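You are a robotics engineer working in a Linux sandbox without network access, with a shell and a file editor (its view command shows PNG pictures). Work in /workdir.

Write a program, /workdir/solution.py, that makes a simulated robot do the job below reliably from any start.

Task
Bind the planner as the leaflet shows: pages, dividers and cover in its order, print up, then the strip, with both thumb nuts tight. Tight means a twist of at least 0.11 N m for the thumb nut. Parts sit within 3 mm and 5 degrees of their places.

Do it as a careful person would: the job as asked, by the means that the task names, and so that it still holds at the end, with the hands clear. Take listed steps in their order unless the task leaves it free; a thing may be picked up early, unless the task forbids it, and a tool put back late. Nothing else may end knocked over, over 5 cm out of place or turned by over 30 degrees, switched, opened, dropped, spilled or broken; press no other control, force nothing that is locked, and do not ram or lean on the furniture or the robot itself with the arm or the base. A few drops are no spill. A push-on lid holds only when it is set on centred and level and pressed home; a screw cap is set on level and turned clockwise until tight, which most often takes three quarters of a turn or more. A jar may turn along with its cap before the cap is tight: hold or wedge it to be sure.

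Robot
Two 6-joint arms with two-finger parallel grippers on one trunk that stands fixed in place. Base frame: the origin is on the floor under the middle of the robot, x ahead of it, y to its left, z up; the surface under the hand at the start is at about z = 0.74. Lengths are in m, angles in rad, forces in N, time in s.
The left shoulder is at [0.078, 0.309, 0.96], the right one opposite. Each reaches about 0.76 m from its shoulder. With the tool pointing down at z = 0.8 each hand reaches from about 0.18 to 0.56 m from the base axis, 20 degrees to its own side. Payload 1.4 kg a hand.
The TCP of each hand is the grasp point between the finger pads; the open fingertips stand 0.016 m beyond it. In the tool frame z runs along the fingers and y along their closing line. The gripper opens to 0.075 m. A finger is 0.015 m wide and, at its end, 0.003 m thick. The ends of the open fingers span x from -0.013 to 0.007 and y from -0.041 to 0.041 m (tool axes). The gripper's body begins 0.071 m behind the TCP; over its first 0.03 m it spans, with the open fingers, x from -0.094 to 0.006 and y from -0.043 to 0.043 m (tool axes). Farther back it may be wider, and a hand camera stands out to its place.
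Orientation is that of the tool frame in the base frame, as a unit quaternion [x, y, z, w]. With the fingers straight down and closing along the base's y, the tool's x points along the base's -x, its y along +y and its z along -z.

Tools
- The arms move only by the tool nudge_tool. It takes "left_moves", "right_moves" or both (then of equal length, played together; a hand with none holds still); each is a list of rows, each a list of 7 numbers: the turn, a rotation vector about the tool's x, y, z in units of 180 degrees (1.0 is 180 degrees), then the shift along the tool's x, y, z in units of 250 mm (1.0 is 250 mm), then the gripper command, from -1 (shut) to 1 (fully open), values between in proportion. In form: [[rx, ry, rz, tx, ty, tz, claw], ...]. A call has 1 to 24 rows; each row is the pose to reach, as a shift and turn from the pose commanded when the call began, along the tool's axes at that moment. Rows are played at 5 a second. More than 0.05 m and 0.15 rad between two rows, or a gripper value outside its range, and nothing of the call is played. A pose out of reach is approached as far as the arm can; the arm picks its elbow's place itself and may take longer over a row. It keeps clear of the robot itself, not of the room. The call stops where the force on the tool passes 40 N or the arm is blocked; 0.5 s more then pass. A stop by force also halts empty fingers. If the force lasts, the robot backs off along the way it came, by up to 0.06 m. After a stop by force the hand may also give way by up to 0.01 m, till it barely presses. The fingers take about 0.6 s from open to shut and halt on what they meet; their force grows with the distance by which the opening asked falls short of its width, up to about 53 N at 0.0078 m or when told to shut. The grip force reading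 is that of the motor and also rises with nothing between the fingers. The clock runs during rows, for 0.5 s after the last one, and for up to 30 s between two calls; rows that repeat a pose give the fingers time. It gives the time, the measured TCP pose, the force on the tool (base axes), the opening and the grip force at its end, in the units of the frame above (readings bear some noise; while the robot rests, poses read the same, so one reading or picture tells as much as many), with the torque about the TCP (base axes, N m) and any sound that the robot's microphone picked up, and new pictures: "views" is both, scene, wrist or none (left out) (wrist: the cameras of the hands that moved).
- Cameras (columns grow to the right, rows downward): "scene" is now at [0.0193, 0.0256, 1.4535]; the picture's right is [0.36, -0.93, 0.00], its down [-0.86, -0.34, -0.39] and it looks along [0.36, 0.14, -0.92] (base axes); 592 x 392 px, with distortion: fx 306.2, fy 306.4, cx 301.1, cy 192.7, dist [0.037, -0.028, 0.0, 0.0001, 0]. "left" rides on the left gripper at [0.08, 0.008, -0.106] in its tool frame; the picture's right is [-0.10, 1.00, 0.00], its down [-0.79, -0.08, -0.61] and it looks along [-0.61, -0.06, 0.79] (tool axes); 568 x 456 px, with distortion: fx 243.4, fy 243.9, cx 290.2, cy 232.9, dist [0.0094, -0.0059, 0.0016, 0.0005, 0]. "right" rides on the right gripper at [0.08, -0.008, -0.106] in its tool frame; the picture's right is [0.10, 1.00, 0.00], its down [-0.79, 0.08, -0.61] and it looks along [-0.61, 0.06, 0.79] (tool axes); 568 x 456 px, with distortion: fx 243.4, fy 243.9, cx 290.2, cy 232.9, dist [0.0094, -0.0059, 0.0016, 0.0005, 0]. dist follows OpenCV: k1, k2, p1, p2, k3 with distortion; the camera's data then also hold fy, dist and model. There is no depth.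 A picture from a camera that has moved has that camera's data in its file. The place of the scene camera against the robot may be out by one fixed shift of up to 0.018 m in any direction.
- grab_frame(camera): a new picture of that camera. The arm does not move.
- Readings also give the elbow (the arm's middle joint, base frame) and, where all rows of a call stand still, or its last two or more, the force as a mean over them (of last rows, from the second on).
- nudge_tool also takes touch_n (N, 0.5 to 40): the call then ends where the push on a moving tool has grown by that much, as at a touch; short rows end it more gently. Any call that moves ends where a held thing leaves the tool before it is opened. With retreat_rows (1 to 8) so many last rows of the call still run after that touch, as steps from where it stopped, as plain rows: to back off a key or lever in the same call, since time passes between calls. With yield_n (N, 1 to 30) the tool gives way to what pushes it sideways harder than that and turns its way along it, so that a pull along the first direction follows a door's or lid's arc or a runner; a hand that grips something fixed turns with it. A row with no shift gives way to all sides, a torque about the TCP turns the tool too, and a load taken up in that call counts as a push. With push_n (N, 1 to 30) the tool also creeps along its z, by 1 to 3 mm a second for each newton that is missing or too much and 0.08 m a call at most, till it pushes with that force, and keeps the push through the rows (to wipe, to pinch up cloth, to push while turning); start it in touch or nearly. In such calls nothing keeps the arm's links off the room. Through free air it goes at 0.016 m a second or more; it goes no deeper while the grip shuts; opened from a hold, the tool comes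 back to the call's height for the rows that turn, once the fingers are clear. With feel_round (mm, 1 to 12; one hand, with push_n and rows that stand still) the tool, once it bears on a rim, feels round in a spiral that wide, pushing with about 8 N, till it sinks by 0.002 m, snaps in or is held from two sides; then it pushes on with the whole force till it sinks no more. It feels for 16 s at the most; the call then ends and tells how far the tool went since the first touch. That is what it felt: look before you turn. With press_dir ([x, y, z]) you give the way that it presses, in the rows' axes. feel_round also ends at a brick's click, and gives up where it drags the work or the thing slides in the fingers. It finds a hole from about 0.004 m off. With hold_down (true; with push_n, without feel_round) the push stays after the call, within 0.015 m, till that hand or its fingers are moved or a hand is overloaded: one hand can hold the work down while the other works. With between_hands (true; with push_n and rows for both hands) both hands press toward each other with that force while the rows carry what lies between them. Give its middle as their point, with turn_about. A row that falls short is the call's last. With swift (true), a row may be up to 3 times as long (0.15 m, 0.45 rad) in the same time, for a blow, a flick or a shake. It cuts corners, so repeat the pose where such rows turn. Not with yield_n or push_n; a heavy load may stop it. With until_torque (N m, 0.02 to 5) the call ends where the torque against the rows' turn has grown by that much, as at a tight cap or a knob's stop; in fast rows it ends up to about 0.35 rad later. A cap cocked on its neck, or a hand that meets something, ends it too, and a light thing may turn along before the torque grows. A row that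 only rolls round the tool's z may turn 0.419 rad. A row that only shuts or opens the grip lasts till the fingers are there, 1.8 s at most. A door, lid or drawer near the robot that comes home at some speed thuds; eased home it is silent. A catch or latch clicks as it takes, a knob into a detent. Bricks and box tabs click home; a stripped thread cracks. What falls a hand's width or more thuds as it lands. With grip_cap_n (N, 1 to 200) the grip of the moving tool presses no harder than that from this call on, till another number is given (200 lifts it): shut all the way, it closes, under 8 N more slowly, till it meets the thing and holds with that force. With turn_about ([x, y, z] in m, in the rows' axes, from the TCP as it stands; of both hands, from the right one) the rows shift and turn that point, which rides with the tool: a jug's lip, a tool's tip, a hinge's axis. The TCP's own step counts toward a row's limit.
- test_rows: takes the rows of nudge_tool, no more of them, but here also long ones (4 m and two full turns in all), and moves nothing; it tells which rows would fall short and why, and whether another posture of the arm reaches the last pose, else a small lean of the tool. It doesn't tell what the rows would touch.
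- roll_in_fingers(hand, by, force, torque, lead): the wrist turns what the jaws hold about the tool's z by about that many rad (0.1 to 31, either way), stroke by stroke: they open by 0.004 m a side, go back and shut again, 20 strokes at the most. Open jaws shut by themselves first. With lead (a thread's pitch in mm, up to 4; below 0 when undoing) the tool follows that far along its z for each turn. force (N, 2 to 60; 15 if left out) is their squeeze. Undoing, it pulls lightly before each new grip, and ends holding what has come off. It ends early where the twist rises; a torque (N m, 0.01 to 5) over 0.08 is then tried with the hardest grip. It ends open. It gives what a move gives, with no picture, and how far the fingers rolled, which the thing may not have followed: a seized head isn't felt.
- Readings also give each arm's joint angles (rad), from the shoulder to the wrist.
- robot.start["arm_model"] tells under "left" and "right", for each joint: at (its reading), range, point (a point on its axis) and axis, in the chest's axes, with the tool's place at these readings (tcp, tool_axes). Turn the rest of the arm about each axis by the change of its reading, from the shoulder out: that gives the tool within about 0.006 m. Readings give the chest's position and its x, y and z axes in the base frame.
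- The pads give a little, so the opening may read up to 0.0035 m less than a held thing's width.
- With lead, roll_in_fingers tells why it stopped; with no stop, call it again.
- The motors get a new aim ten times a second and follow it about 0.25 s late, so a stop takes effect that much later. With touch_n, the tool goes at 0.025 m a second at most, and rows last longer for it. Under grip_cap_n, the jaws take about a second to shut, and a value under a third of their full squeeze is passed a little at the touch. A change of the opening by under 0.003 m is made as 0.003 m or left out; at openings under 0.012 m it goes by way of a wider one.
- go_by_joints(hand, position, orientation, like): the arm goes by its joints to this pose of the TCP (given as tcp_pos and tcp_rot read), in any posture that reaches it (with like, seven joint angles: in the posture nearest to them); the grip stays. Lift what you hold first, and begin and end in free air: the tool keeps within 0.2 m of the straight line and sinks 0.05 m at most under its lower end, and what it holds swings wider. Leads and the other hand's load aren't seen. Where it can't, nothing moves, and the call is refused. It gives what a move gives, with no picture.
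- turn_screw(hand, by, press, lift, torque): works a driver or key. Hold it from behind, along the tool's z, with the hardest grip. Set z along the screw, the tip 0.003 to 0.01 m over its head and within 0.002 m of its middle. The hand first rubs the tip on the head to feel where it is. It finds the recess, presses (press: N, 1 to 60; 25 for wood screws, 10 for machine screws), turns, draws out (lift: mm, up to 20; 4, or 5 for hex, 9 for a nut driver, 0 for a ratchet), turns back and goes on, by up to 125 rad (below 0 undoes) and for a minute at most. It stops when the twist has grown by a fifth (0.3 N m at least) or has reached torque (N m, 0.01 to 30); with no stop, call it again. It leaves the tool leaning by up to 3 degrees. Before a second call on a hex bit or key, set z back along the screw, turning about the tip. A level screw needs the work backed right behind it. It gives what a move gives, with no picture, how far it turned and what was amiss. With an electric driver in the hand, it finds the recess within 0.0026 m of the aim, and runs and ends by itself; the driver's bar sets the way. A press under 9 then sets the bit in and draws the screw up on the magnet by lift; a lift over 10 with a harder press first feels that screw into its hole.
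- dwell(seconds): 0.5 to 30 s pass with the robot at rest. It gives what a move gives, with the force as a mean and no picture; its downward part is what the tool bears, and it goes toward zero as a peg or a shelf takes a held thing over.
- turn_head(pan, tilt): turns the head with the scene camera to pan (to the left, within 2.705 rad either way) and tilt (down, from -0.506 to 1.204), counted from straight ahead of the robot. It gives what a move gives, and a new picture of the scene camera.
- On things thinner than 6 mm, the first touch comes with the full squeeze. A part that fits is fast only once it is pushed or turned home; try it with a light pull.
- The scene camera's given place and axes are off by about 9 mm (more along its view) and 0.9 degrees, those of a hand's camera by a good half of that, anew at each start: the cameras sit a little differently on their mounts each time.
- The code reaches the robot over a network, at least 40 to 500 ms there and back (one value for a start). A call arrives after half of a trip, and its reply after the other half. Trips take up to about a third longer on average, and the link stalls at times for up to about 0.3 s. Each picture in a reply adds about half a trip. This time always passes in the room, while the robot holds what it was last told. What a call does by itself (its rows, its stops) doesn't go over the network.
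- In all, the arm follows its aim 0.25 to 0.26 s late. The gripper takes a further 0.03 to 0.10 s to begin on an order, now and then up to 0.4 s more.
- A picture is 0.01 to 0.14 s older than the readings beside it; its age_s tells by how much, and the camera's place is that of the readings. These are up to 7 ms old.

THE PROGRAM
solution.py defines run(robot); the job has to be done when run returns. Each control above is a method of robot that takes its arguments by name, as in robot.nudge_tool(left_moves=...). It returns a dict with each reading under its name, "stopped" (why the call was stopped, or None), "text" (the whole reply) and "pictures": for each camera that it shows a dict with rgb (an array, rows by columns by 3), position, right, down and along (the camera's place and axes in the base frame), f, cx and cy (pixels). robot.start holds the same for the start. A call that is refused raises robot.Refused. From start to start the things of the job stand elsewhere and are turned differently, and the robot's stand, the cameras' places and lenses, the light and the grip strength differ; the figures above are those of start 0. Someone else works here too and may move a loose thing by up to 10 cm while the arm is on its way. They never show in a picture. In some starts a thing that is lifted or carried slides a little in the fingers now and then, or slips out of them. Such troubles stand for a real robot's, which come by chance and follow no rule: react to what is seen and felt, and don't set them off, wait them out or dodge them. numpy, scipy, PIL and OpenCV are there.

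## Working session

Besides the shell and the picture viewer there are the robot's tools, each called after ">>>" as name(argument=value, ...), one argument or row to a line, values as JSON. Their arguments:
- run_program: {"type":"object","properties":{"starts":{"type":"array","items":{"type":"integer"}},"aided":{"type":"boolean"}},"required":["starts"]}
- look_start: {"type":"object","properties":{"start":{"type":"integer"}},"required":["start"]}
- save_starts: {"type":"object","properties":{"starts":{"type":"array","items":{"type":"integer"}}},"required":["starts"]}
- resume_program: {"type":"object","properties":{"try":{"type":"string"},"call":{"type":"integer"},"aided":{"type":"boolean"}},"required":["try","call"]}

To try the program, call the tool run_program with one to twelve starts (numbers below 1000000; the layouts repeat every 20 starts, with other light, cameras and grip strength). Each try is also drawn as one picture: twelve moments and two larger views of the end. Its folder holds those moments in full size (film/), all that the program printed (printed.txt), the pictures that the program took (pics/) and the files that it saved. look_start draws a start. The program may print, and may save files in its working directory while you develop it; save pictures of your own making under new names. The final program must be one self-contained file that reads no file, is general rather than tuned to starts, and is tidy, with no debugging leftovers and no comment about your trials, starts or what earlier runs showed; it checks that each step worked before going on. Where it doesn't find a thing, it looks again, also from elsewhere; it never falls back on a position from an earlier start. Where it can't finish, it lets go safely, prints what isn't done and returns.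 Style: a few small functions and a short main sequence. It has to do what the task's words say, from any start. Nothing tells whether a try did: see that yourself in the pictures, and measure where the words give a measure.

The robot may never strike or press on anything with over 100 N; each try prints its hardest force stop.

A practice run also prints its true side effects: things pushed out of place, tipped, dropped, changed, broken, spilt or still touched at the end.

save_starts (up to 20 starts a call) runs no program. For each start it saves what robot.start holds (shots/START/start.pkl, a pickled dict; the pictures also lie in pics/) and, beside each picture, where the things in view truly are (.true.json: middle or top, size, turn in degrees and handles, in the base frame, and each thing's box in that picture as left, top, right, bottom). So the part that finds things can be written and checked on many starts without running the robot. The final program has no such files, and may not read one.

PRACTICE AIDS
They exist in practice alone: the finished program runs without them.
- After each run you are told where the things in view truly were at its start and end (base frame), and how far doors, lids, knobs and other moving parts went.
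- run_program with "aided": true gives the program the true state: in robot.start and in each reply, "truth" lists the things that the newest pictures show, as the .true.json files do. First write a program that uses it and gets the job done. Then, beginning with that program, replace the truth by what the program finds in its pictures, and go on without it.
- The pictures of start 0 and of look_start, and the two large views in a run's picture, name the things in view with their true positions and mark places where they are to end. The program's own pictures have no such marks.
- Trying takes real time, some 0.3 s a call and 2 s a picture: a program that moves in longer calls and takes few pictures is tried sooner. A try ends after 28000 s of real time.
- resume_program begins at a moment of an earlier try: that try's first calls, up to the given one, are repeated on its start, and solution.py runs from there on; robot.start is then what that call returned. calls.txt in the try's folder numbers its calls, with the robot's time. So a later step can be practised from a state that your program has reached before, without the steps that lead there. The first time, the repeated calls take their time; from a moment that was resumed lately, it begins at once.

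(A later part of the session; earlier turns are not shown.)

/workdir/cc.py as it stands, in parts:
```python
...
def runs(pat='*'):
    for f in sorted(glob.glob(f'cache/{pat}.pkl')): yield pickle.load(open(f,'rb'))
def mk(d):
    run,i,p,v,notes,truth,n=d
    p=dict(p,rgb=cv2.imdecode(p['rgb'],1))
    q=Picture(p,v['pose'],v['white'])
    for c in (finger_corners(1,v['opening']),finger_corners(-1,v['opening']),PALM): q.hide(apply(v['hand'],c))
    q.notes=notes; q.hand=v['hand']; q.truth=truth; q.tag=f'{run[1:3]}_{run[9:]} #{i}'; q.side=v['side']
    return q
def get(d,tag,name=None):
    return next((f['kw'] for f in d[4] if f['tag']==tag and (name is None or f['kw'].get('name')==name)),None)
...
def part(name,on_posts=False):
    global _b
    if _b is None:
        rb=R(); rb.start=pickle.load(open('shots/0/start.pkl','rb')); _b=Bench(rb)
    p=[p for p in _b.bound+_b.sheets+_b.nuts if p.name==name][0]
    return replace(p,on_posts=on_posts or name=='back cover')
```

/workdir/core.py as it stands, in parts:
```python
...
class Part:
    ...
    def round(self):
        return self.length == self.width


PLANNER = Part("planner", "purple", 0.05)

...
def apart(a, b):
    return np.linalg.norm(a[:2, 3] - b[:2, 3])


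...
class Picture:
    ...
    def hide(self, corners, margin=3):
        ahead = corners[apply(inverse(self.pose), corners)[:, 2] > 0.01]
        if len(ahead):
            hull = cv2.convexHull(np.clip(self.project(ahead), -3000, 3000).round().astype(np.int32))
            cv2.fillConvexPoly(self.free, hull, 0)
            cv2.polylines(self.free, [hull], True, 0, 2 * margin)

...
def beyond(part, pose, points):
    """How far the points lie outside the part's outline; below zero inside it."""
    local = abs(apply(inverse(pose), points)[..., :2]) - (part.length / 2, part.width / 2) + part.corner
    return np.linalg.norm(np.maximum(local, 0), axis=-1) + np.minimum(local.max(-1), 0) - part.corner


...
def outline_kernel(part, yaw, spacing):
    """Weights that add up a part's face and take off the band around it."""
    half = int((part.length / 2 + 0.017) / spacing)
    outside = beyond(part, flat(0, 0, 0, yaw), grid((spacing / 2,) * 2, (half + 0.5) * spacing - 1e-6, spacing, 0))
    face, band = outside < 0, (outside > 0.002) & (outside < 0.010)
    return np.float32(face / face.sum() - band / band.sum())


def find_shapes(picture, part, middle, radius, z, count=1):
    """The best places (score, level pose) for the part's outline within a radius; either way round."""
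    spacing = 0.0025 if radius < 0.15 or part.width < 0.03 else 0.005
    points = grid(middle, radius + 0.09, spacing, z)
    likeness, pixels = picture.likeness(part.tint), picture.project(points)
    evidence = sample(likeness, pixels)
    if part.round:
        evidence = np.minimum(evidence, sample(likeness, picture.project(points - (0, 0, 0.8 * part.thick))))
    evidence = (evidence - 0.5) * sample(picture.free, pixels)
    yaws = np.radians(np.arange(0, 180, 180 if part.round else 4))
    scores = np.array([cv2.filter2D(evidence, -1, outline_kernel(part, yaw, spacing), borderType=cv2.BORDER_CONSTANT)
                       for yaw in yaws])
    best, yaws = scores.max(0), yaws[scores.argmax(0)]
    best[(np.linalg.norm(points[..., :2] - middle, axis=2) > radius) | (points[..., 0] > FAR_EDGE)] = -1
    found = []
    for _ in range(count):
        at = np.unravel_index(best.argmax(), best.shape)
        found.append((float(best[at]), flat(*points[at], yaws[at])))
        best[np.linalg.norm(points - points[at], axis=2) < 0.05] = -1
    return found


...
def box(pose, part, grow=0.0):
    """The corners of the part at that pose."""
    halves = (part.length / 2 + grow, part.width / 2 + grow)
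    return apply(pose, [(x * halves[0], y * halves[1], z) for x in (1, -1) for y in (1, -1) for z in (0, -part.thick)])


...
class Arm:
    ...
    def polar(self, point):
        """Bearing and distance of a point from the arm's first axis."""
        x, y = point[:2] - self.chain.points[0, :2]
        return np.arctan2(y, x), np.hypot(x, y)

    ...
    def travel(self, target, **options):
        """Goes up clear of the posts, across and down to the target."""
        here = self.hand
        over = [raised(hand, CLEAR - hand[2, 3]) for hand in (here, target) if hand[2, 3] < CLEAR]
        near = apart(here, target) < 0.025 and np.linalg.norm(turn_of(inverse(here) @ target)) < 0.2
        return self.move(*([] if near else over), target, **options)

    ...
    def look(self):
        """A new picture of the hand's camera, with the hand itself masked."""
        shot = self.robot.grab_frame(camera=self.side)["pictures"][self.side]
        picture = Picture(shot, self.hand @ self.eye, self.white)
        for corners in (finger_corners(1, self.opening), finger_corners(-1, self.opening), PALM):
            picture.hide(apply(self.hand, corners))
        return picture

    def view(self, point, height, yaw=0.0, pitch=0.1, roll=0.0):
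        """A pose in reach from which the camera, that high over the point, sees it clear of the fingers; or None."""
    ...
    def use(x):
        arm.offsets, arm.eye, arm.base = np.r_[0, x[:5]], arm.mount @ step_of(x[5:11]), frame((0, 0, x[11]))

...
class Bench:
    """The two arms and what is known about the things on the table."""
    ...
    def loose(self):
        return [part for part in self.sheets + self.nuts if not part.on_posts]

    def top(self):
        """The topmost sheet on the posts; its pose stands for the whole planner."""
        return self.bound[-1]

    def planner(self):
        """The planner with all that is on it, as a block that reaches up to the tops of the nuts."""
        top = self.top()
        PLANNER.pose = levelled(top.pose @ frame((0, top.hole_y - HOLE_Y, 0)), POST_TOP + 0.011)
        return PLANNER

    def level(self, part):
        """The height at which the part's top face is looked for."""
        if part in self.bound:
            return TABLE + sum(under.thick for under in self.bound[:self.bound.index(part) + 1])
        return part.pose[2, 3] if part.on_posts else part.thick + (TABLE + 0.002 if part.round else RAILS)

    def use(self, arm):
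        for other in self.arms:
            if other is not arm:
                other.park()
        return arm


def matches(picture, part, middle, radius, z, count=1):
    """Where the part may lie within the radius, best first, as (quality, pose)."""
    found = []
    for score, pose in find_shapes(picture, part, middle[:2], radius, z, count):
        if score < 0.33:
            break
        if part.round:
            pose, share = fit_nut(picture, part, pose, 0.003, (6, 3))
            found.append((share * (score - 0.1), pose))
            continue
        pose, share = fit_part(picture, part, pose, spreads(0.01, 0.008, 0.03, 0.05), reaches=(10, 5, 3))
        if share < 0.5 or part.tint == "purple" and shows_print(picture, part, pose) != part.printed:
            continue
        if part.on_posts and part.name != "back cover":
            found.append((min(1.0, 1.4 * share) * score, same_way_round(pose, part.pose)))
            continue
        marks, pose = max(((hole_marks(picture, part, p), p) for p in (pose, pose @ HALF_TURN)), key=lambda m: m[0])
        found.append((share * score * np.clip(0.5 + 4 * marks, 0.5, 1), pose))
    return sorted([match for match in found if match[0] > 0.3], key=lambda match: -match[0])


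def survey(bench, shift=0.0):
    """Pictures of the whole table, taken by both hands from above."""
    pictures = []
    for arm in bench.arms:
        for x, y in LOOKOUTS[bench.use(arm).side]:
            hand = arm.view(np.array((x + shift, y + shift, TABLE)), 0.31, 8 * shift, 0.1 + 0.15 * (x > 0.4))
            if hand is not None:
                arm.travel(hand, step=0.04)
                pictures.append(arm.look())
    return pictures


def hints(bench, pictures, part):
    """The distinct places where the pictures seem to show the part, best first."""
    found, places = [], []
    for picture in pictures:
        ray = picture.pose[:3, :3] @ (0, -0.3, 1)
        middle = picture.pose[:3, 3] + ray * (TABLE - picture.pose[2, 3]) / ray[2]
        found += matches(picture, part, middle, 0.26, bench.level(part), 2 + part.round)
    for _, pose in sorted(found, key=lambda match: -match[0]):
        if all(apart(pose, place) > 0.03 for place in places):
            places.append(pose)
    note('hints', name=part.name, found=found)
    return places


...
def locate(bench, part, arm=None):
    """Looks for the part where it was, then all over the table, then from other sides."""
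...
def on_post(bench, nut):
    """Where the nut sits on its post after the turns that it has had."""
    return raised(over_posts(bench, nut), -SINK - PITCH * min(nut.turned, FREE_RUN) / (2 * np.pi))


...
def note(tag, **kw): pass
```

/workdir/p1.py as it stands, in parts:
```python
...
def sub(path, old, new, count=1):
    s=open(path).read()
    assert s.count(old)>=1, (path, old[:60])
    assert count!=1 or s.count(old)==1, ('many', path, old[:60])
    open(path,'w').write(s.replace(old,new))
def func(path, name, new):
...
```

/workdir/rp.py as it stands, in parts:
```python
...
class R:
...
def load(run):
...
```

```bash
cd /workdir; cat src/60_handle.py src/70_nuts.py src/80_main.py
```

```text
# ---------------------------------------------------------------- handling

NUT_SEAT = NUT_HEIGHT + 0.002
DODGES = [(0, 0), (1, 0), (-1, 0), (0.5, 0.9), (0.5, -0.9), (1.9, 0), (-0.5, 0.9), (-0.5, -0.9), (-1.9, 0)]


def sight(picture, part, radius=0.0):
    """Measures the resting part afresh."""
    guesses = [part.pose]
    if radius:
        _, found = find_shapes(picture, part, part.pose[:2, 3], radius, part.pose[2, 3])[0]
        guesses.append(same_way_round(found, part.pose) @ inverse(levelled(part.pose)) @ part.pose)
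    pose, share = fit_best(picture, part, guesses, spreads(0.01, 0.004, 0.01, 0.05))
    note('sight', name=part.name, share=share, pose=pose, was=part.pose)
    if share < 0.55:
        raise Trouble(f"could not make out the {part.name}")
    part.pose = pose if tilt_of(pose) > 0.05 else flat(*pose[:3, 3], yaw_of(part.pose if part.round else pose))


def spans(arm, part):
    """Whether the shut fingers stand as far apart as the part is wide."""
    return abs(arm.opening + 0.001 - part.width) < 0.002


def holds_load(arm):
    return arm.load is not None and spans(arm, arm.load)


def check_hold(arm):
    if not holds_load(arm):
        raise Trouble(f"lost hold of the {arm.load.name}")


def reach_around(bench, arm, part, grasp):
    """Lowers the open fingers on both sides of the part till they are deep enough or stand on the table."""
    depth, push = grasp_depth(bench, part), 0.0
    for _ in range(5):
        arm.move(raised(part.pose @ grasp, -depth - push), step=0.008, learn=0)
        sight(arm.look(), part)
        miss = apply(inverse(part.pose), arm.hand[:3, 3]) - grasp[:3, 3]
        note('grasp', name=part.name, miss=miss, depth=depth)
        if abs(miss[:2]).max() > (0.003 if part.round else 0.004):
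            arm.move(raised(part.pose @ grasp, 0.008))
            push = 0.0
        elif -miss[2] > depth - 0.002:
            return arm.relax() if -miss[2] > depth - 0.0005 else None
        elif push and -miss[2] > 0.7 * part.thick - 0.001:
            return None
        else:
            push += min(depth + miss[2], 0.004)
    raise Trouble(f"could not get the fingers round the {part.name}")


def pick_up(bench, arm, part, grasp):
    """Takes hold of the part, looking again at each stage of the way down."""
    bench.use(arm).claw = min(OPEN, part.width + (0.011 if part.round else 0.02))
    for height, radius in ((0.045, 0.03), (0.008, 0)):
        if arm.room(raised(part.pose @ grasp, height)) < 0 or not arm.travel(raised(part.pose @ grasp, height)):
            raise Trouble(f"could not reach the {part.name}")
        sight(arm.look(), part, radius)
    reach_around(bench, arm, part, grasp)
    held = inverse(arm.hand) @ part.pose
    held[1, 3] = 0
    if part.round and tilt_of(grasp) < 0.01:
        held[2, 3] = -NUT_SEAT
    arm.grip(0.0, grip_cap_n=FULL_GRIP if part.round else 10)
    note('gripped', name=part.name, opening=arm.opening)
    arm.load, arm.grasp = part, inverse(held)
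    check_hold(arm)


def holding(arm, pose):
    """The hand's pose that brings its load to that pose."""
    return arm.placing(arm.load, pose, arm.grasp)


def carry(arm, pose):
    reached = arm.travel(holding(arm, pose), step=0.025)
    check_hold(arm)
    if not reached:
        raise Trouble(f"was stopped while carrying the {arm.load.name}")


def measure_load(arm):
    """Measures how the part sits in the hand. Gives the picture, with the part masked."""
    part, picture = arm.load, arm.look()
    check_hold(arm)
    spread = spreads(0.004, 0.0002 if part.round else 0.004, 0.08, 0.04)
    pose, share = fit_part(picture, part, arm.carried, spread, reaches=(16, 10, 6, 3))
    note('load', name=part.name, share=share, slip=numbers_of(inverse(arm.carried) @ pose))
    if share < 0.55:
        raise Trouble(f"could not make out the {part.name} in the hand")
    arm.grasp = inverse(pose) @ arm.hand
    picture.hide(box(pose, part), 2)
    return picture


def rise(arm):
    arm.move(raised(arm.hand, max(0.01, CLEAR + 0.005 - arm.hand[2, 3])), step=0.012)


def let_go(arm):
    """Opens the hand a little and draws it straight up."""
    arm.grip(min(OPEN, arm.opening + 0.013))
    arm.load = None
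    rise(arm)


def set_down(arm, pose):
    """Lays the held part down at that pose."""
    carry(arm, raised(pose, 0.012))
    arm.move(holding(arm, raised(pose, -0.003)), step=0.005, learn=0)
    arm.load.pose = pose
    let_go(arm)


def shift(bench, part, goal):
    """Moves the part to the goal with one hold."""
    _, arm, grasp = best_hold(part, holds(bench, part, part.pose, False), goal)
    if arm is None:
        raise Trouble(f"found no way to move the {part.name}")
    pick_up(bench, arm, part, grasp)
    set_down(arm, goal)
    locate(bench, part, arm)


def rake(bench, part):
    """Draws a sheet that lies too far away for any hold nearer, with the fingertips behind its far edge."""
    def behind(gap, z):
        far = np.sign(np.sin(arm.polar(part.pose[:3, 3])[0] - yaw_of(part.pose)))
        edge = levelled(part.pose) @ flat(0, far * (part.width / 2 + gap), z, far * np.pi / 2)
        return edge @ pointing(0, pitch)

    arm = bench.use(min(bench.arms, key=lambda a: a.polar(part.pose[:3, 3])[1]))
    for pitch in (0.26, 0.4, 0.52, 0.65):
        if arm.ease(behind(0.011, 0)) > 2 * ENOUGH:
            break
    if part.round or arm.ease(behind(0.011, 0)) < 0:
        raise Missing(f"the {part.name} is out of reach")
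    arm.claw = 0.05
    for height, radius in ((0.04, 0.03), (0.01, 0)):
        arm.travel(behind(0.011, height))
        sight(arm.look(), part, radius)
    arm.move(behind(0.011, -0.004), behind(-0.016, -0.004), step=0.008, learn=0)
    rise(arm)
    locate(bench, part, arm)


def hold_for(bench, part, goal, threading):
    """The arm and grasp that take the part to the goal, after bringing it within reach first if need be."""
    for _ in range(4):
        _, arm, grasp = best_hold(part, holds(bench, part, part.pose, threading), goal)
        if arm is not None:
            return arm, grasp
        if holds(bench, part, part.pose, False):
            shift(bench, part, stopover(bench, part, goal, threading))
        else:
            rake(bench, part)
    raise Trouble(f"found no way to reach the {part.name}")


def settle_planner(bench):
    """Moves the planner to where both arms can work on it, unless it lies well."""
    top = bench.top()
    locate(bench, top)
    goal = work_pose(bench)
    note('work', pose=goal, was=top.pose)
    if goal is not top.pose and top.name != "strip":
        hold_for(bench, top, goal, False)
        shift(bench, top, goal)


# ---------------------------------------------------------------- binding

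def measure_planner(bench, arm, part, grasp):
    """Measures the planner with the empty hand, from where it is going to hold the part over the posts."""
    def hover(height):
        return arm.placing(part, raised(over_posts(bench, part), height - part.thick), grasp)

    bench.use(arm).claw = OPEN
    arm.travel(hover(0.04))
    try:
        sight(arm.look(), bench.top(), 0.03)
    except Trouble:
        settle_planner(bench)
        raise
    arm.home_in(hover(0.001))
    picture = arm.look()
    sight(picture, bench.top())
    if part.round:
        part.post = find_post(picture, bench.top(), (np.copysign(HOLE_X, part.post[0]), 0.0))


def mark(bench, arm):
    """Where to bring the held part: over the posts, but a little to another side after each miss."""
    part = arm.load
    dodge = turn((0, 0, yaw_of(arm.hand @ pointing(0)))) @ (*DODGES[part.misses % len(DODGES)], 0)
    return frame(dodge * (0.0009 if part.round else 0.0016)) @ over_posts(bench, part)


def misses_posts(bench, arm, planner):
    """From one picture: how far each hole's lower mouth is from its post's tip, in the planner's axes."""
    picture, top, part = measure_load(arm), bench.top(), arm.load
    pose, share = fit_part(picture, top, planner, spreads(0.0007, 0.0003, 0.001, 0.002), reaches=(4,))
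    note('planner', share=share, moved=numbers_of(inverse(planner) @ pose))
    top.pose = levelled(pose) if share > 0.5 else planner
    misses = apply(inverse(mark(bench, arm)) @ arm.carried, holes(part)) - holes(part)
    note('misses', misses=misses)
    return misses


def line_up(bench, arm, planner):
    """Brings the held part's holes just over the posts."""
    carry(arm, raised(over_posts(bench, arm.load, planner), 0.018))
    misses_posts(bench, arm, planner)
    for leeway in np.linspace(*(0.0004, 0.0013) if arm.load.round else (0.0007, 0.0019), 7):
        arm.home_in(holding(arm, raised(mark(bench, arm), 0.002)))
        if np.linalg.norm(misses_posts(bench, arm, planner)[:, :2], axis=1).max() < leeway:
            return


def thread(bench, arm):
    """Slides the held sheet down the posts and lets go of it just over the others."""
    part, planner = arm.load, bench.top().pose
    for _ in range(4):
        line_up(bench, arm, planner)
        arm.move(raised(arm.hand, -0.009), step=0.005, learn=0)
        if misses_posts(bench, arm, planner)[:, 2].max() < -0.003:
            break
        part.misses += 1
        arm.move(raised(arm.hand, 0.018), step=0.008, hold=1)
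    else:
        raise Trouble(f"could not get the {part.name} on the posts")
    way, short = POST_TOP - bench.level(bench.top()), max(-arm.grasp[2, 3] - part.thick + 0.001, 0.002)
    arm.move(holding(arm, raised(mark(bench, arm), short - way)), step=0.006, learn=0)
    if misses_posts(bench, arm, planner)[:, 2].max() > -0.004:
        raise Trouble(f"could not slide the {part.name} down the posts")
    if part.pose[2, 3] - part.thick > RAILS - 0.006:
        bench.vacant.append(part.pose)
    part.pose = raised(over_posts(bench, part), -way)
    let_go(arm)


def check_seat(arm, part):
    """Sees that the sheet lies flat where it was let go."""
    for _ in range(3):
        pose, share = fit_part(arm.look(), part, part.pose, spreads(0.005, 0.004, 0.03, 0.05))
        miss = numbers_of(inverse(part.pose) @ pose)
        note('seat', name=part.name, share=share, miss=miss)
        if share > 0.55 and (abs(miss) < spreads(0.012, 0.004, 0.05, 0.15)).all():
            part.pose = levelled(pose)
            return
        arm.move(raised(arm.hand, 0.02))
    raise Trouble(f"could not seat the {part.name}")


def fetch(bench, part):
    """Finds the part and takes it in a way that suits the posts. Gives the arm."""
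    locate(bench, part)
    if part.round or beyond(PLANNER, bench.planner().pose, apply(part.pose, rim(part)[0])).min() < 0:
        shift(bench, part, stopover(bench, part, over_posts(bench, part), True))
    arm, grasp = hold_for(bench, part, over_posts(bench, part), True)
    measure_planner(bench, arm, part, grasp)
    pick_up(bench, arm, part, grasp)
    return arm


def bind(bench, part):
    """Puts one sheet on the posts."""
    arm = fetch(bench, part)
    thread(bench, arm)
    check_seat(arm, part)
    part.on_posts = True
    bench.bound.append(part)


# ---------------------------------------------------------------- nuts

SINK, PITCH, GRIP_DEPTH = 0.0027, 0.0008, 0.011
FREE_RUN = 2 * np.pi * (POST_TOP - SINK - TABLE - 0.040) / PITCH
RUN_DOWN, NIP_UP = dict(push_n=14, until_torque=0.1), dict(push_n=26, until_torque=0.24)


def on_post(bench, nut):
    """Where the nut sits on its post after the turns that it has had."""
    return raised(over_posts(bench, nut), -SINK - PITCH * min(nut.turned, FREE_RUN) / (2 * np.pi))


def stroke_for(bench, arm, spot, firm):
    """The hand's poses along the longest clockwise stroke in reach; in a firm one the fingertips stay over the strip."""
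    def fits(hand):
        return arm.ease(hand) > ENOUGH and (not firm or abs(np.sin(yaw_of(hand) - yaw_of(bench.top().pose))) > 0.5)

    hands = [frame(spot) @ pointing(arm.polar(spot)[0] + roll) for roll in np.arange(1.7, -1.71, -0.1)]
    run = max((list(run) for fit, run in itertools.groupby(hands, fits) if fit), key=len, default=[])
    spare = max(0, len(run) - 11) // 2
    return run[spare:spare + 11] if firm else run


def twist(arm, nut, angle, effort, drag=(0, 0, 0)):
    """Turns the held nut on, pressing the planner to the table so that it stays. Tells whether the nut resisted."""
    arm.play([arm.aim] * 5, push_n=effort["push_n"])
    start = arm.hand
    if arm.move(frame(drag) @ start @ flat(0, 0, 0, angle), hold=0, **effort):
        note('twisted', torque=arm.reply[arm.side + '_torque'][2], force=arm.reply[arm.side + '_finger_force'])
        arm.rest()
    nut.turned += (yaw_of(start) - yaw_of(arm.hand) + 1) % (2 * np.pi) - 1
    note('twist', angle=angle, turned=nut.turned, sunk=1e3 * (start - arm.hand)[2, 3], stopped=arm.stopped[:60])
    return "torque" in arm.stopped


def comes_off(bench, arm):
    """Draws the held nut a little up and across the strip. Tells whether the planner stays behind."""
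    def see(*guesses):
        picture = arm.look()
        picture.hide(box(arm.carried, arm.load), 2)
        pose, share = fit_best(picture, strip, guesses, spreads(0.004, 0.004, 0.05, 0.1))
        return picture, apply(pose, (*arm.load.post, 0)), levelled(pose, strip.pose[2, 3]), share

    strip, start = bench.top(), arm.hand
    before, post, pose, _ = see(strip.pose)
    aside = raised(frame(0.012 * pose[:3, 1] * np.copysign(1, -start[:3, 0] @ pose[:3, 1])), 0.008)
    arm.move(raised(start, 0.008), aside @ start, step=0.005, learn=0)
    after, post_now, pose, share = see(pose, aside @ pose)
    stayed, hung = (np.linalg.norm(after.project(post_now) - picture.project(post)) for picture in (after, before))
    note('pull', share=share, stayed=stayed, hung=hung)
    if share > 0.5 and stayed < hung:
        strip.pose = pose
        return True
    arm.move(raised(start, 0.004), start, step=0.005, learn=0)
    return False


def set_on(bench, arm):
    """Starts the held nut on its post's thread, makes sure that it has caught, and lets go."""
    nut = arm.load
    for _ in range(5):
        line_up(bench, arm, bench.top().pose)
        arm.move(raised(arm.hand, -0.006), step=0.004, learn=0)
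        free = [wrap(yaw_of(arm.hand) - yaw_of(hand)) for hand in stroke_for(bench, arm, arm.hand[:3, 3], False)]
        nut.turned = 0.0
        twist(arm, nut, min(1.0, max(free + [0])), RUN_DOWN)
        if not comes_off(bench, arm):
            nut.on_posts, nut.pose = True, on_post(bench, nut)
            return let_go(arm)
        nut.misses += 1
    raise Trouble("could not start the thumb nut on its post")


def sits_on_post(bench, nut):
    """Finds the planner again, and sees whether the nut is on its post."""
    locate(bench, bench.top())
    seen = replace(nut, on_posts=True, pose=on_post(bench, nut))
    if inspect(bench, seen, seen.pose) and apart(seen.pose, on_post(bench, nut)) < 0.015:
        nut.pose = seen.pose
        return True
    return False


def put_on(bench, nut):
    """Starts the nut on its post, unless it is there already."""
    nut.on_posts = (nut.on_posts or nut.misses > 0) and sits_on_post(bench, nut)
    if not nut.on_posts:
        set_on(bench, fetch(bench, nut))


def sight_nut(bench, arm, nut):
    """Measures the nut on its post, and with it the planner. Gives the angle by which that has swung clockwise."""
    def purple(pose):
        pixels = picture.project(apply(pose, cover))
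        return ((sample(picture.likeness("purple"), pixels) - 0.5) * sample(picture.free, pixels)).sum()

    picture, strip = arm.look(), bench.top()
    sight(picture, nut, 0.025)
    cover = grid((0.01, 0.01), 0.5, 0.02, -strip.thick) * (0.15, 0.037, 1) - (0, 0.0275, 0)
    before, middle = yaw_of(strip.pose), frame((-nut.post[0], -nut.post[1], 0))
    strip.pose = max((flat(*nut.pose[:2, 3], strip.pose[2, 3], yaw) @ middle for yaw in np.radians(range(360))), key=purple)
    note('strip', pose=strip.pose, swing=wrap(before - yaw_of(strip.pose)), score=purple(strip.pose))
    return wrap(before - yaw_of(strip.pose))


def plan_stroke(bench, arm, nut):
    """The hand's first pose, the angle and the effort for the nut's next stroke."""
    firm = nut.turned > FREE_RUN - 2.5
    hands = stroke_for(bench, arm, raised(nut.pose, -GRIP_DEPTH)[:3, 3], firm)
    if len(hands) < 6:
        raise Trouble("had no room to turn the thumb nut")
    return hands[0], min(0.1 * (len(hands) - 1), max(1.0, FREE_RUN - 1.5 - nut.turned)), NIP_UP if firm else RUN_DOWN


def stroke(bench, arm, nut, home):
    """Takes the nut afresh for one stroke, and steers the creeping planner back home. Tells whether it resisted."""
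    start, angle, effort = plan_stroke(bench, arm, nut)
    for leeway in np.linspace(0.0022, 0.0046, 5):
        arm.home_in(frame(raised(nut.pose, -GRIP_DEPTH)[:3, 3], start[:3, :3]))
        sight(arm.look(), nut)
        miss = apply(inverse(arm.hand), nut.pose[:3, 3]) + (0, 0, GRIP_DEPTH)
        note('around', miss=miss)
        if abs(miss).max() < leeway:
            break
    else:
        raise Trouble("could not get the fingers round the thumb nut")
    arm.grip(0.0, grip_cap_n=FULL_GRIP)
    if not spans(arm, nut):
        raise Trouble("missed the thumb nut")
    resisted = twist(arm, nut, angle, effort, np.clip(0.4 * (home - nut.pose)[:3, 3] * (1, 1, 0), -0.004, 0.004))
    let_go(arm)
    return resisted


def tighten(bench, nut):
    """Screws the nut down till it drags the pressed planner round with it, or resists again and again."""
    put_on(bench, nut)
    note('state', bench=bench)
    arm = max(bench.arms, key=lambda a: sum(len(stroke_for(bench, a, nut.pose[:3, 3], firm)) for firm in (False, True)))
    bench.use(arm).claw, home, stops = 0.045, nut.pose, 0
    for strokes in range(100):
        arm.travel(raised(plan_stroke(bench, arm, nut)[0], 0.02))
        swing, past = sight_nut(bench, arm, nut) * (strokes > 0), nut.turned - FREE_RUN
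        nut.tight = swing > 0.12 and past > 1.5 or stops > 2 and past > 8
        if nut.tight or past > 45:
            return
        stops = (stops + 1) * stroke(bench, arm, nut, home)
        arm.claw = 0.045


# ---------------------------------------------------------------- the job

def recover(bench):
    """After a mishap: lays back what is still held and lifts the open hands."""
    for arm in bench.arms:
        if holds_load(arm):
            rise(arm)
            try:
                set_down(arm, arm.load.pose)
            except Trouble as trouble:
                print(trouble)
        if arm.load is not None:
            arm.load.pose = levelled(arm.carried, arm.load.pose[2, 3])
        if arm.load is not None or arm.hand[2, 3] < CLEAR:
            let_go(arm)
        arm.claw = OPEN


def insist(bench, step, *parts):
    """Does the step, and starts it afresh if something goes wrong."""
    for _ in range(6):
        try:
            return step(bench, *parts)
        except Trouble as trouble:
            print(f"Trying again: {trouble}.")
            note('trouble', name=str(trouble))
            recover(bench)
    raise Missing("a step failed again and again")


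def run(robot):
    bench = Bench(robot)
    try:
        take_stock(bench)
        insist(bench, settle_planner)
        for step, parts in ((bind, bench.sheets), (put_on, bench.nuts), (tighten, bench.nuts)):
            for part in parts:
                note('state', bench=bench)
                insist(bench, step, part)
    except (Missing, robot.Refused) as reason:
        print(f"Giving up: {reason}.")
        recover(bench)
    note('state', bench=bench)
    for arm in bench.arms:
        arm.park()
    undone = [part.name for part in bench.sheets if not part.on_posts] + [nut.name for nut in bench.nuts if not nut.tight]
    print(f"Not done: {', '.join(undone)}." if undone else "The planner is bound and both thumb nuts are tight.")
```

```bash
cd /workdir; cat cc.py; cat t54.py; cat t55.py; cat t57.py; cat dry.py; cat bs.py
```

```text
from rp import *
import pickle,glob,sys
def runs(pat='*'):
    for f in sorted(glob.glob(f'cache/{pat}.pkl')): yield pickle.load(open(f,'rb'))
def mk(d):
    run,i,p,v,notes,truth,n=d
    p=dict(p,rgb=cv2.imdecode(p['rgb'],1))
    q=Picture(p,v['pose'],v['white'])
    for c in (finger_corners(1,v['opening']),finger_corners(-1,v['opening']),PALM): q.hide(apply(v['hand'],c))
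    q.notes=notes; q.hand=v['hand']; q.truth=truth; q.tag=f'{run[1:3]}_{run[9:]} #{i}'; q.side=v['side']
    return q
def get(d,tag,name=None):
    return next((f['kw'] for f in d[4] if f['tag']==tag and (name is None or f['kw'].get('name')==name)),None)
NUT=Part("thumb nut", "brass", NUT_HEIGHT, 0.02, 0.02, NUT_RADIUS, 0.0)
STRIP=Part("strip", "wood", 0.005, width=0.018, hole_y=0.0,on_posts=True)
_b=None
def part(name,on_posts=False):
    global _b
    if _b is None:
        rb=R(); rb.start=pickle.load(open('shots/0/start.pkl','rb')); _b=Bench(rb)
    p=[p for p in _b.bound+_b.sheets+_b.nuts if p.name==name][0]
    return replace(p,on_posts=on_posts or name=='back cover')
from cc import *
import core
def kern(shrink,b0,b1):
    out=beyond(NUT,np.eye(4),grid((.00125,)*2,10.5*.0025-1e-6,.0025,0))
    face,band=out<-shrink,(out>b0)&(out<b1)
    return np.float32(face/face.sum()-band/band.sum())
K=[kern(0,.002,.01),kern(.002,.002,.01),kern(.003,.002,.008)]
rows=[]
for D in runs(sys.argv[1]):
    first=next(k for k,d in enumerate(D) if get(d,'hints'))
    for k,d in enumerate(D):
        ins=get(d,'inspect','thumb nut')
        if not (first-8<k<=first or ins and ins['hint'][2,3]<.77) or not d[3]: continue
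        q=mk(d)
        if ins: mid,rad=ins['hint'][:2,3],.12
        else:
            ray=q.pose[:3,:3]@(0,-.3,1); mid=(q.pose[:3,3]+ray*(TABLE-q.pose[2,3])/ray[2])[:2]; rad=.26
        B=[t for t in q.truth if 'back cover' in t['name'] or 'green page' in t['name'] and t['centre'][2]<.75]
        T=[t for t in q.truth if 'nut' in t['name']]
        pts=grid(mid,rad+.09,.0025,.7555); L=q.likeness('brass'); px=q.project(pts)
        ev=(np.minimum(sample(L,px),sample(L,q.project(pts-(0,0,.0108))))-.5)*sample(q.free,px)
        S=[cv2.filter2D(ev,-1,kk,borderType=cv2.BORDER_CONSTANT) for kk in K]
        best=S[1].copy(); best[(np.linalg.norm(pts[...,:2]-mid,axis=2)>rad)|(pts[...,0]>FAR_EDGE)]=-1
        for _ in range(4):
            at=np.unravel_index(best.argmax(),best.shape)
            if best[at]<.33: break
            pose,share=fit_nut(q,NUT,flat(*pts[at],0),.003,(6,3))
            dist=min([np.hypot(*(pose[:2,3]-t['centre'][:2])) for t in T if t['centre'][2]<.77]+[9])
            dp=min([np.hypot(*(pose[:2,3]-t['centre'][:2])) for t in B]+[9])
            rows.append((q.tag,bool(ins),dist,dp,*[s[at] for s in S],share,*pose[:2,3],np.linalg.norm(pose[:3,3]-q.pose[:3,3])))
            best[np.linalg.norm(pts-pts[at],axis=2)<.018]=-1
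pickle.dump(rows,open(sys.argv[2],'wb'))
import pickle,numpy as np
np.set_printoptions(precision=2,suppress=True,linewidth=160)
R=pickle.load(open('o54a.pkl','rb'))+pickle.load(open('o54b.pkl','rb'))
A=np.array([r[1:] for r in R],float)
for ins in (0,1):
    real=(A[:,0]==ins)&(A[:,1]<.03); fake=(A[:,0]==ins)&(A[:,1]>=.03)
    print('inspect' if ins else 'survey',real.sum(),fake.sum())
    print(np.percentile(A[real][:,3:7],[0,2,10,50,90],axis=0)); 
    for m in (fake&(A[:,2]>.13),fake&(A[:,2]<=.13)): print(m.sum(),np.percentile(A[m][:,3:7],[50,90,98,100],axis=0).T.tolist() if 0 else np.percentile(A[m][:,3:7],[50,90,100],axis=0).ravel())
print('best fakes'); 
for k in np.argsort(-(A[:,4]*A[:,6])*(A[:,1]>=.03))[:12]: print(R[k][0],A[k])
print('worst real inspect')
for k in np.argsort((A[:,4]*A[:,6])+9*(A[:,1]>=.03)+9*(A[:,0]==0))[:10]: print(R[k][0],A[k])
print('far fakes')
for k in np.argsort(-(A[:,4]*A[:,6])*(A[:,1]>=.03)*(A[:,2]>.13))[:6]: print(R[k][0],A[k])
for k in np.argsort(-(A[:,4]*A[:,6])*(A[:,1]>=.03)*(A[:,2]>.13)*A[:,0])[:3]: print(R[k][0],A[k])
RR=R
from cc import *
R=RR
sel=[k for k in np.argsort(-(A[:,4]*A[:,6])*(A[:,1]>=.03)*(A[:,2]>.13))[:3]]+[k for k in np.argsort(-(A[:,4]*A[:,6])*(A[:,1]>=.03)*(A[:,2]>.13)*A[:,0])[:1]]+[k for k in range(len(A)) if A[k,0] and A[k,1]<.01 and A[k,6]<.8 and A[k,4]>.55][:8]
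ims=[]
for k in sel:
    t,i=R[k][0].split(' #'); d=pickle.load(open(f'cache/0{t[:2]}_start{t[3:]}.pkl','rb'))[int(i)]; q=mk(d)
    p=flat(A[k,7],A[k,8],.7555,0); p,sh=fit_nut(q,NUT,p,.003,(6,3)); u=q.project(p[:3,3]).round(); bx=(max(0,u[0]-30),max(0,u[1]-30),u[0]+30,u[1]+30)
    q.tag+=' %.2f'%A[k,6]; ims.append(overlay(q,[(NUT,p)],5,box=bx))
mont(ims,6,'v/b.png',1)
from bs import *
b=bench_at('038_start24'); p=b.sheets[6]; print(p.pose[:3,3],[a.offsets for a in b.arms],[a.base[:3,3] for a in b.arms])
H=holds(b,p,p.pose,False); print([(round(e,2),round(c,2),a.side,round(tilt_of(g),2)) for e,c,a,g in H])
arm=b.arms[0]; far = np.sign(np.sin(arm.polar(p.pose[:3, 3])[0] - yaw_of(p.pose)))
edge = levelled(p.pose) @ flat(0, far * (p.width / 2 + .011), 0, far * np.pi / 2)
print([round(arm.ease(edge@pointing(0,x)),2) for x in (.26,.4,.52,.65)],arm.polar(edge[:3,3]),yaw_of(edge))
for yaw in (0.2,0.4,0.6): print([round(arm.ease(edge@pointing(yaw,x)),2) for x in (.26,.4,.52,.65)])
for lean in (0,.05,.09,.12,.15): print(lean,[[round(max(arm.ease(raised(p.pose,-.006)@flat(0,0,0,f)@frame((-n,0,0.006*np.sin(x)))@pointing(0,x,s*lean)) for f in (0,np.pi) for s in (1,-1)),2) for x in (.26,.4,.52,.65)] for n in (.025,.04)])
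# offline dry run of the planning for layouts: python3 dry.py 0 1 2
from t13 import *
out=[]
def fake_shift(bench,part,goal):
    m,a,g=best_hold(part,holds(bench,part,part.pose,False),goal)
    if a is None: raise Trouble('no way')
    out.append('%s%.2f>'%(a.side[0],a.ease(raised(part.pose,-grasp_depth(bench,part))@g))); part.pose=goal
core.shift=fake_shift
def fake_rake(bench,part):
    arm=min(bench.arms, key=lambda a: a.polar(part.pose[:3, 3])[1])
    far = np.sign(np.sin(arm.polar(part.pose[:3, 3])[0] - yaw_of(part.pose)))
    edge = levelled(part.pose) @ flat(0, far * (part.width / 2 + .011), 0, far * np.pi / 2)
    out.append('RAKE'+str([round(arm.ease(edge@pointing(0,p)),2) for p in (.26,.4,.52,.65)]))
    part.pose=part.pose@frame((0,-far*.022,0))
core.rake=fake_rake
for s in map(int,sys.argv[1:]):
    out.clear()
    try: b=bench_of(s)
    except KeyError as e: print(s,'missing',e); continue
    try:
        W=work_pose(b); top=b.top()
        if W is not top.pose: hold_for(b,top,W,False); fake_shift(b,top,W)
        out.append('W(%.2f %.2f %.0f) '%(*W[:2,3],np.degrees(yaw_of(W))))
        for p in b.sheets+b.nuts:
            g=over_posts(b,p)
            if p.round: fake_shift(b,p,stopover(b,p,g,True))
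            a,gr=hold_for(b,p,g,True)
            out.append('%s%.2f '%(a.side[0],min(a.ease(a.placing(p,g,gr)),a.ease(raised(p.pose,-grasp_depth(b,p))@gr))))
            p.on_posts=True
            if p.round: out.append(str(max([len(stroke_for(b,a,g[:3,3]-(.01,0,.011),f)) for f in (0,1)] for a in b.arms))+' ')
            else: b.vacant.append(p.pose); p.pose=raised(g,b.level(b.top())-POST_TOP); b.bound.append(p)
    except (Missing,Trouble) as e: out.append('FAIL %s'%e)
    print('%2d'%s,''.join(out).replace('0.','.'),flush=True)
# bench from the k-th state note of a run
from cc import *
def bench_at(run,k=-1):
    st,log=lg.load(run,False); rb=R(); rb.start=st; b=Bench(rb)
    S=[e['kw']['bench'] for e in log if e.get('tag')=='state'][k]
    for a,d in zip(b.arms,S['arms']):
        for key in ('offsets','base','white','eye','trim','caution'): setattr(a,key,d[key])
    for p,d in zip(b.bound[:1]+b.sheets+b.nuts,S['parts']): vars(p).update(d)
    b.bound+=[p for p in b.sheets if p.on_posts]; b.trays=[Part(**t) for t in S['trays']]; b.vacant=S['vacant']
    return b
```

```bash
cd /workdir; cat cache.py; cat t40.py; cat devwrap.py; cat build.py; ls runs | tail -30
```

```text
# python3 cache.py RUN... : stores cache/RUN.pkl = list of (run, i, picture dict, view, notes, truth, call number)
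import sys,os,pickle,lg
os.makedirs('cache',exist_ok=True)
for run in sys.argv[1:]:
    st,log=lg.load(run,False); P=[]; n=0
    for i,e in enumerate(log):
        if e['call']=='note': continue
        n+=1
        for c,p in (e['r'].get('pictures') or {}).items():
            notes=[]
            for f in log[i+1:]:
                if f['call']!='note': break
                notes.append(f)
            P.append((run,len(P),p,e.get('view'),notes,e['r'].get('truth'),n))
    pickle.dump(P,open(f'cache/{run}.pkl','wb'))
# attempts per sheet / nut
import lg,sys,numpy as np
for run in sys.argv[1:]:
    st,log=lg.load(run,False); out=[]; name=None; prev=None
    for e in log:
        t=e.get('tag')
        if t=='load': name=e['kw']['name']
        if t=='misses' and name!='thumb nut':
            m=e['kw']['misses']*1e3
            if prev is not None and 0<prev<6 and m[:,2].max()<0.3: out.append(('+' if m[:,2].max()<-3 else 'x%.1f'%m[:,2].max())+(name[0]+name.split()[-1][0] if m[:,2].max()>=-3 else ''))
            prev=m[:,2].max()
        if t=='pull': out.append('N+' if not(e['kw']['share']>.5 and e['kw']['stayed']<e['kw']['hung']) else 'Nx')
    print(run[-2:],' '.join(out))
import sys as _sys, pickle as _pickle, traceback as _tb, time as _time
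np.set_printoptions(precision=4, suppress=True, linewidth=170)
LOG = []
def _strip(r):
    r = dict(r)
    if r.get('pictures'):
        r['pictures'] = {c: dict(p, rgb=cv2.imencode('.png', p['rgb'])[1]) for c, p in r['pictures'].items()}
    return r
def _state(b):
    return dict(arms=[dict({k: v for k, v in vars(a).items() if k not in ('robot', 'chain', 'reply', 'load')}, held=None if a.load is None else (b.bound[:1] + b.sheets + b.nuts).index(a.load)) for a in b.arms],
                parts=[vars(p) for p in b.bound[:1] + b.sheets + b.nuts], trays=[vars(t) for t in b.trays], vacant=b.vacant)
def note(tag, **kw):
    if 'bench' in kw: kw['bench'] = _state(kw['bench'])
    LOG.append(dict(call='note', tag=tag, kw=_pickle.loads(_pickle.dumps(kw)), r={}))
def restore(robot, st):
    st0 = dict(robot.start); pics = {}
    for side in ('left', 'right'):
        r = robot.grab_frame(camera=side); pics[side] = r['pictures'][side]
    st0['pictures'] = pics
    if 'arm_model' not in st0: print('no arm_model', list(st0))
    robot.start = st0
    b = Bench(robot)
    for a, d in zip(b.arms, st['arms']):
        for k in ('offsets', 'base', 'white', 'eye', 'trim'): setattr(a, k, d.get(k, getattr(a, k)))
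        a.claw = min(OPEN, a.opening)
        if d.get('held') is not None: a.load, a.grasp, a.claw = (b.bound[:1] + b.sheets + b.nuts)[d['held']], d['grasp'], 0.0
    for p, d in zip(b.bound[:1] + b.sheets + b.nuts, st['parts']): vars(p).update(d)
    b.bound += [p for p in b.sheets if p.on_posts]
    b.trays = [Part(**t) for t in st['trays']]; b.vacant = st['vacant']
    return b
class _Proxy:
    def __init__(s, robot):
        s._r = robot; s.start = robot.start; s.Refused = robot.Refused; s.truth = {}
        s._see(robot.start)
    def _see(s, r):
        for t in r.get('truth') or []:
            s.truth[t['name']] = t
    def __getattr__(s, name):
        f = getattr(s._r, name)
        def call(**kw):
            try:
                r = f(**kw)
            except s.Refused as e:
                LOG.append(dict(call=name, kw=kw, r={}, refused=str(e))); raise
            s._see(r)
            LOG.append(dict(call=name, kw=kw, r=_strip(r)))
            return r
        return call
def logged(main):
    def run(robot):
        t0 = _time.process_time()
        try:
            main(_Proxy(robot))
        except Exception:
            _e = _sys.exc_info(); print(" > ".join(f"{f.name}:{f.lineno}" for f in _tb.extract_tb(_e[2])[1:]), repr(_e[1]))
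        print('calls', sum(e['call'] != 'note' for e in LOG), 'cpu %.0f' % (_time.process_time() - t0))
        if type(robot).__name__ != 'Replay':
            _pickle.dump((_strip(robot.start), LOG), open('log.pkl', 'wb'))
    return run
def true_pose(t):
    return flat(t['centre'][0], t['centre'][1], t['foot_top_z'][1], np.radians(t['yaw']))
_look = Arm.look
def _noted_look(self):
    p = _look(self)
    LOG[-1]['view'] = dict(pose=p.pose, white=self.white, hand=self.hand, opening=self.opening, side=self.side)
    return p
Arm.look = _noted_look
def tell(robot, tag, arm=None):
    r = robot.grab_frame(camera=arm.side if arm else 'scene')
    print(tag, ' | '.join('%s %s %s yaw %d tilt %d' % (t['name'][-5:], t['centre'][:2], t['foot_top_z'], t['yaw'], t['tilt']) for t in r['truth']
                     if ('nut' in t['name'] and t['centre'][2] > 0.77) or 'strip' in t['name']),
          *([np.round(arm.reply[arm.side + '_wrist_force'], 1), np.round(arm.reply[arm.side + '_torque'], 2), 'z %.1f' % (arm.hand[2, 3] * 1e3), 'j6 %.2f' % arm.joints[5]] if arm else []))
def say(tag, r):
    print(tag, r['stopped'], '|', ' '.join(l for l in r['text'].split('\n') if not l.startswith(('left_', 'right_', 'chest', 'head')))[:420])
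import glob,sys,re
src=''.join(open(f).read() for f in sorted(glob.glob('/workdir/src/*.py')))
open('/workdir/core.py','w').write(src+'\n\ndef note(tag, **kw): pass\n')
if len(sys.argv)>1:
    if sys.argv[1]=='final': open('/workdir/solution.py','w').write(re.sub(r'(?m)^ *note\(.*\n','',src))
    else: open('/workdir/solution.py','w').write(src+'\n\n'+open('/workdir/devwrap.py').read()+'\n\n'+''.join(open(f).read() for f in sys.argv[1:] if f!='dev')+'\n\nrun = logged(run)\n')
031_start17
032_start17
033_start17
034_start17
035_start17
036_start0
037_start20
037_start21
037_start23
037_start24
037_start26
037_start27
037_start29
037_start31
037_start32
037_start34
037_start36
037_start39
038_start20
038_start21
038_start22
038_start23
038_start24
038_start25
038_start26
038_start28
038_start30
038_start33
038_start34
038_start39
```

```bash
cd /workdir; cat > p6.py <<'EOF'
from p1 import *
V,F,P,H,N,HD='src/20_vision.py','src/40_find.py','src/50_plan.py','src/60_handle.py','src/70_nuts.py','src/10_head.py'
sub(V,"face, band = outside < 0, (outside","face, band = outside < -0.002 * part.round, (outside")
sub(V,"best[np.linalg.norm(points - points[at], axis=2) < 0.05] = -1","best[np.linalg.norm(points - points[at], axis=2) < (0.018 if part.round else 0.05)] = -1")
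sub(HD,'PLANNER = Part("planner", "purple", 0.05)','PLANNER = Part("planner", "purple", 0.05, length=0.174)')
sub(F,"found.append((share * (score - 0.1), pose))","found.append((share * min(1.0, score + 0.25), pose))")
sub(F,'''def survey(bench''','''def sightings(bench, picture, part, middle, radius):
    """The matches for the part, less those that the planner or a corner of a divider would explain."""
    if part.width < 0.03 and not part.on_posts and len(bench.bound) > 1:
        picture.hide(box(bench.planner().pose, PLANNER))
    found = matches(picture, part, middle, radius, bench.level(part), 4 if part.round else 2)
    sheets = [sheet for sheet in bench.dividers if part.round and not sheet.on_posts and sheet.pose is not None]
    return [match for match in found if all(beyond(sheet, sheet.pose, match[1][:3, 3]) > 0.012 for sheet in sheets)]


def survey(bench''')
sub(F,"found += matches(picture, part, middle, 0.26, bench.level(part), 2 + part.round)","found += sightings(bench, picture, part, middle, 0.26)")
func(F,'inspect','''
def close_look(bench, part, place, arm=None, yaw=0.0):
    """The poses in which a close look at the place shows the part, nearest first."""
    arm = bench.use(arm or min(bench.arms, key=lambda a: a.polar(place[:3, 3])[1]))
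    hand = arm.view(place[:3, 3], 0.19, yaw)
    if hand is None:
        return []
    arm.travel(hand)
    found = [pose for quality, pose in sightings(bench, arm.look(), part, place[:3, 3], 0.12) if quality > 0.4]
    note('inspect', name=part.name, side=arm.side, hint=place, found=found)
    return sorted(found, key=lambda pose: apart(pose, place))


def inspect(bench, part, hint, arm=None, yaw=0.0):
    """Tells whether the part is at the place or nearby, and notes its pose. The two loose nuts may change roles."""
    found = close_look(bench, part, hint, arm, yaw)
    if found and apart(found[0], hint) > 0.03:
        found = close_look(bench, part, found[0], arm, yaw)
    if not found:
        return False
    for twin in bench.loose():
        if twin.round and part.round and twin is not part and twin.pose is not None and apart(twin.pose, found[0]) < 0.02:
            twin.pose = found[1] if len(found) > 1 else part.pose
    part.pose = found[0]
    return True
''')
func(N,'sits_on_post','''
def sits_on_post(bench, nut):
    """Finds the planner again, and sees whether the nut is on its post."""
    locate(bench, bench.top())
    seated = replace(nut, on_posts=True, pose=on_post(bench, nut))
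    for yaw in (0.0, 0.8, -0.8):
        found = close_look(bench, seated, seated.pose, yaw=yaw)
        if found and apart(found[0], seated.pose) < 0.015:
            nut.pose = found[0]
            return True
    return False
''')
EOF
python3 p6.py; python3 build.py; cat > t58.py <<'EOF'
# nut sightings with the present code against truth
from cc import *
import core
for D in runs(sys.argv[1]):
    run=D[0][0]
    st,log=lg.load(run,False) if 0 else (None,None)
    first=next(k for k,d in enumerate(D) if get(d,'hints'))
    rb=R(); rb.start=pickle.load(open('shots/0/start.pkl','rb')); b=Bench(rb)
    for f in D[first][4]:
        if f['tag']=='hints' and f['kw']['name']!='thumb nut' and f['kw']['found']:
            next(p for p in b.bound+b.sheets if p.name==f['kw']['name']).pose=max(f['kw']['found'],key=lambda m:m[0])[1]
    pics=[mk(d) for d in D[first-7:first+1] if d[3]]
    T={t['name']:t for q in pics for t in q.truth if 'nut' in t['name']}
    got=[]
    core.note=lambda tag,**kw: got.append(kw)
    pl=core.hints(b,pics,b.nuts[0])
    Q=[max(q for q,p in got[-1]['found'] if apart(p,x)<.001) for x in pl]
    print(run,[(round(q,2),int(1e3*min(np.hypot(*(p[:2,3]-t['centre'][:2])) for t in T.values()))) for p,q in zip(pl,Q)],flush=True)
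EOF
(python3 t58.py '037*' > o1.txt 2>&1 &) ; python3 t58.py '038*'; cat o1.txt
```

```text
038_start20 [(1.0, 166), (0.88, 10), (np.float64(0.36), 95)]
038_start21 [(0.92, 6), (np.float64(0.91), 182)]
038_start22 [(1.0, 37), (0.86, 16)]
038_start23 [(0.92, 190), (0.71, 1)]
038_start24 [(0.89, 13), (0.75, 323), (np.float64(0.44), 180)]
038_start25 [(1.0, 40), (0.98, 4)]
038_start26 [(1.0, 6), (0.97, 90)]
038_start28 [(1.0, 6), (1.0, 66)]
038_start30 [(1.0, 93), (1.0, 6)]
038_start33 [(1.0, 66), (0.88, 10)]
038_start34 [(1.0, 39), (np.float64(0.96), 7)]
038_start39 [(0.93, 4), (np.float64(0.79), 154)]
037_start20 [(1.0, 166), (0.82, 11)]
037_start21 [(0.95, 9), (np.float64(0.88), 181)]
037_start23 [(np.float64(0.93), 190), (0.78, 4)]
037_start24 [(0.89, 13), (0.74, 324)]
037_start26 [(1.0, 89), (1.0, 9)]
037_start27 [(1.0, 67), (0.91, 8)]
037_start29 [(1.0, 1), (0.88, 271)]
037_start31 [(np.float64(0.97), 9), (np.float64(0.83), 232)]
037_start32 [(1.0, 17), (0.99, 84)]
037_start34 [(1.0, 39), (np.float64(0.97), 6)]
037_start36 [(0.96, 90), (0.76, 1)]
037_start39 [(0.94, 3), (np.float64(0.79), 153)]
```

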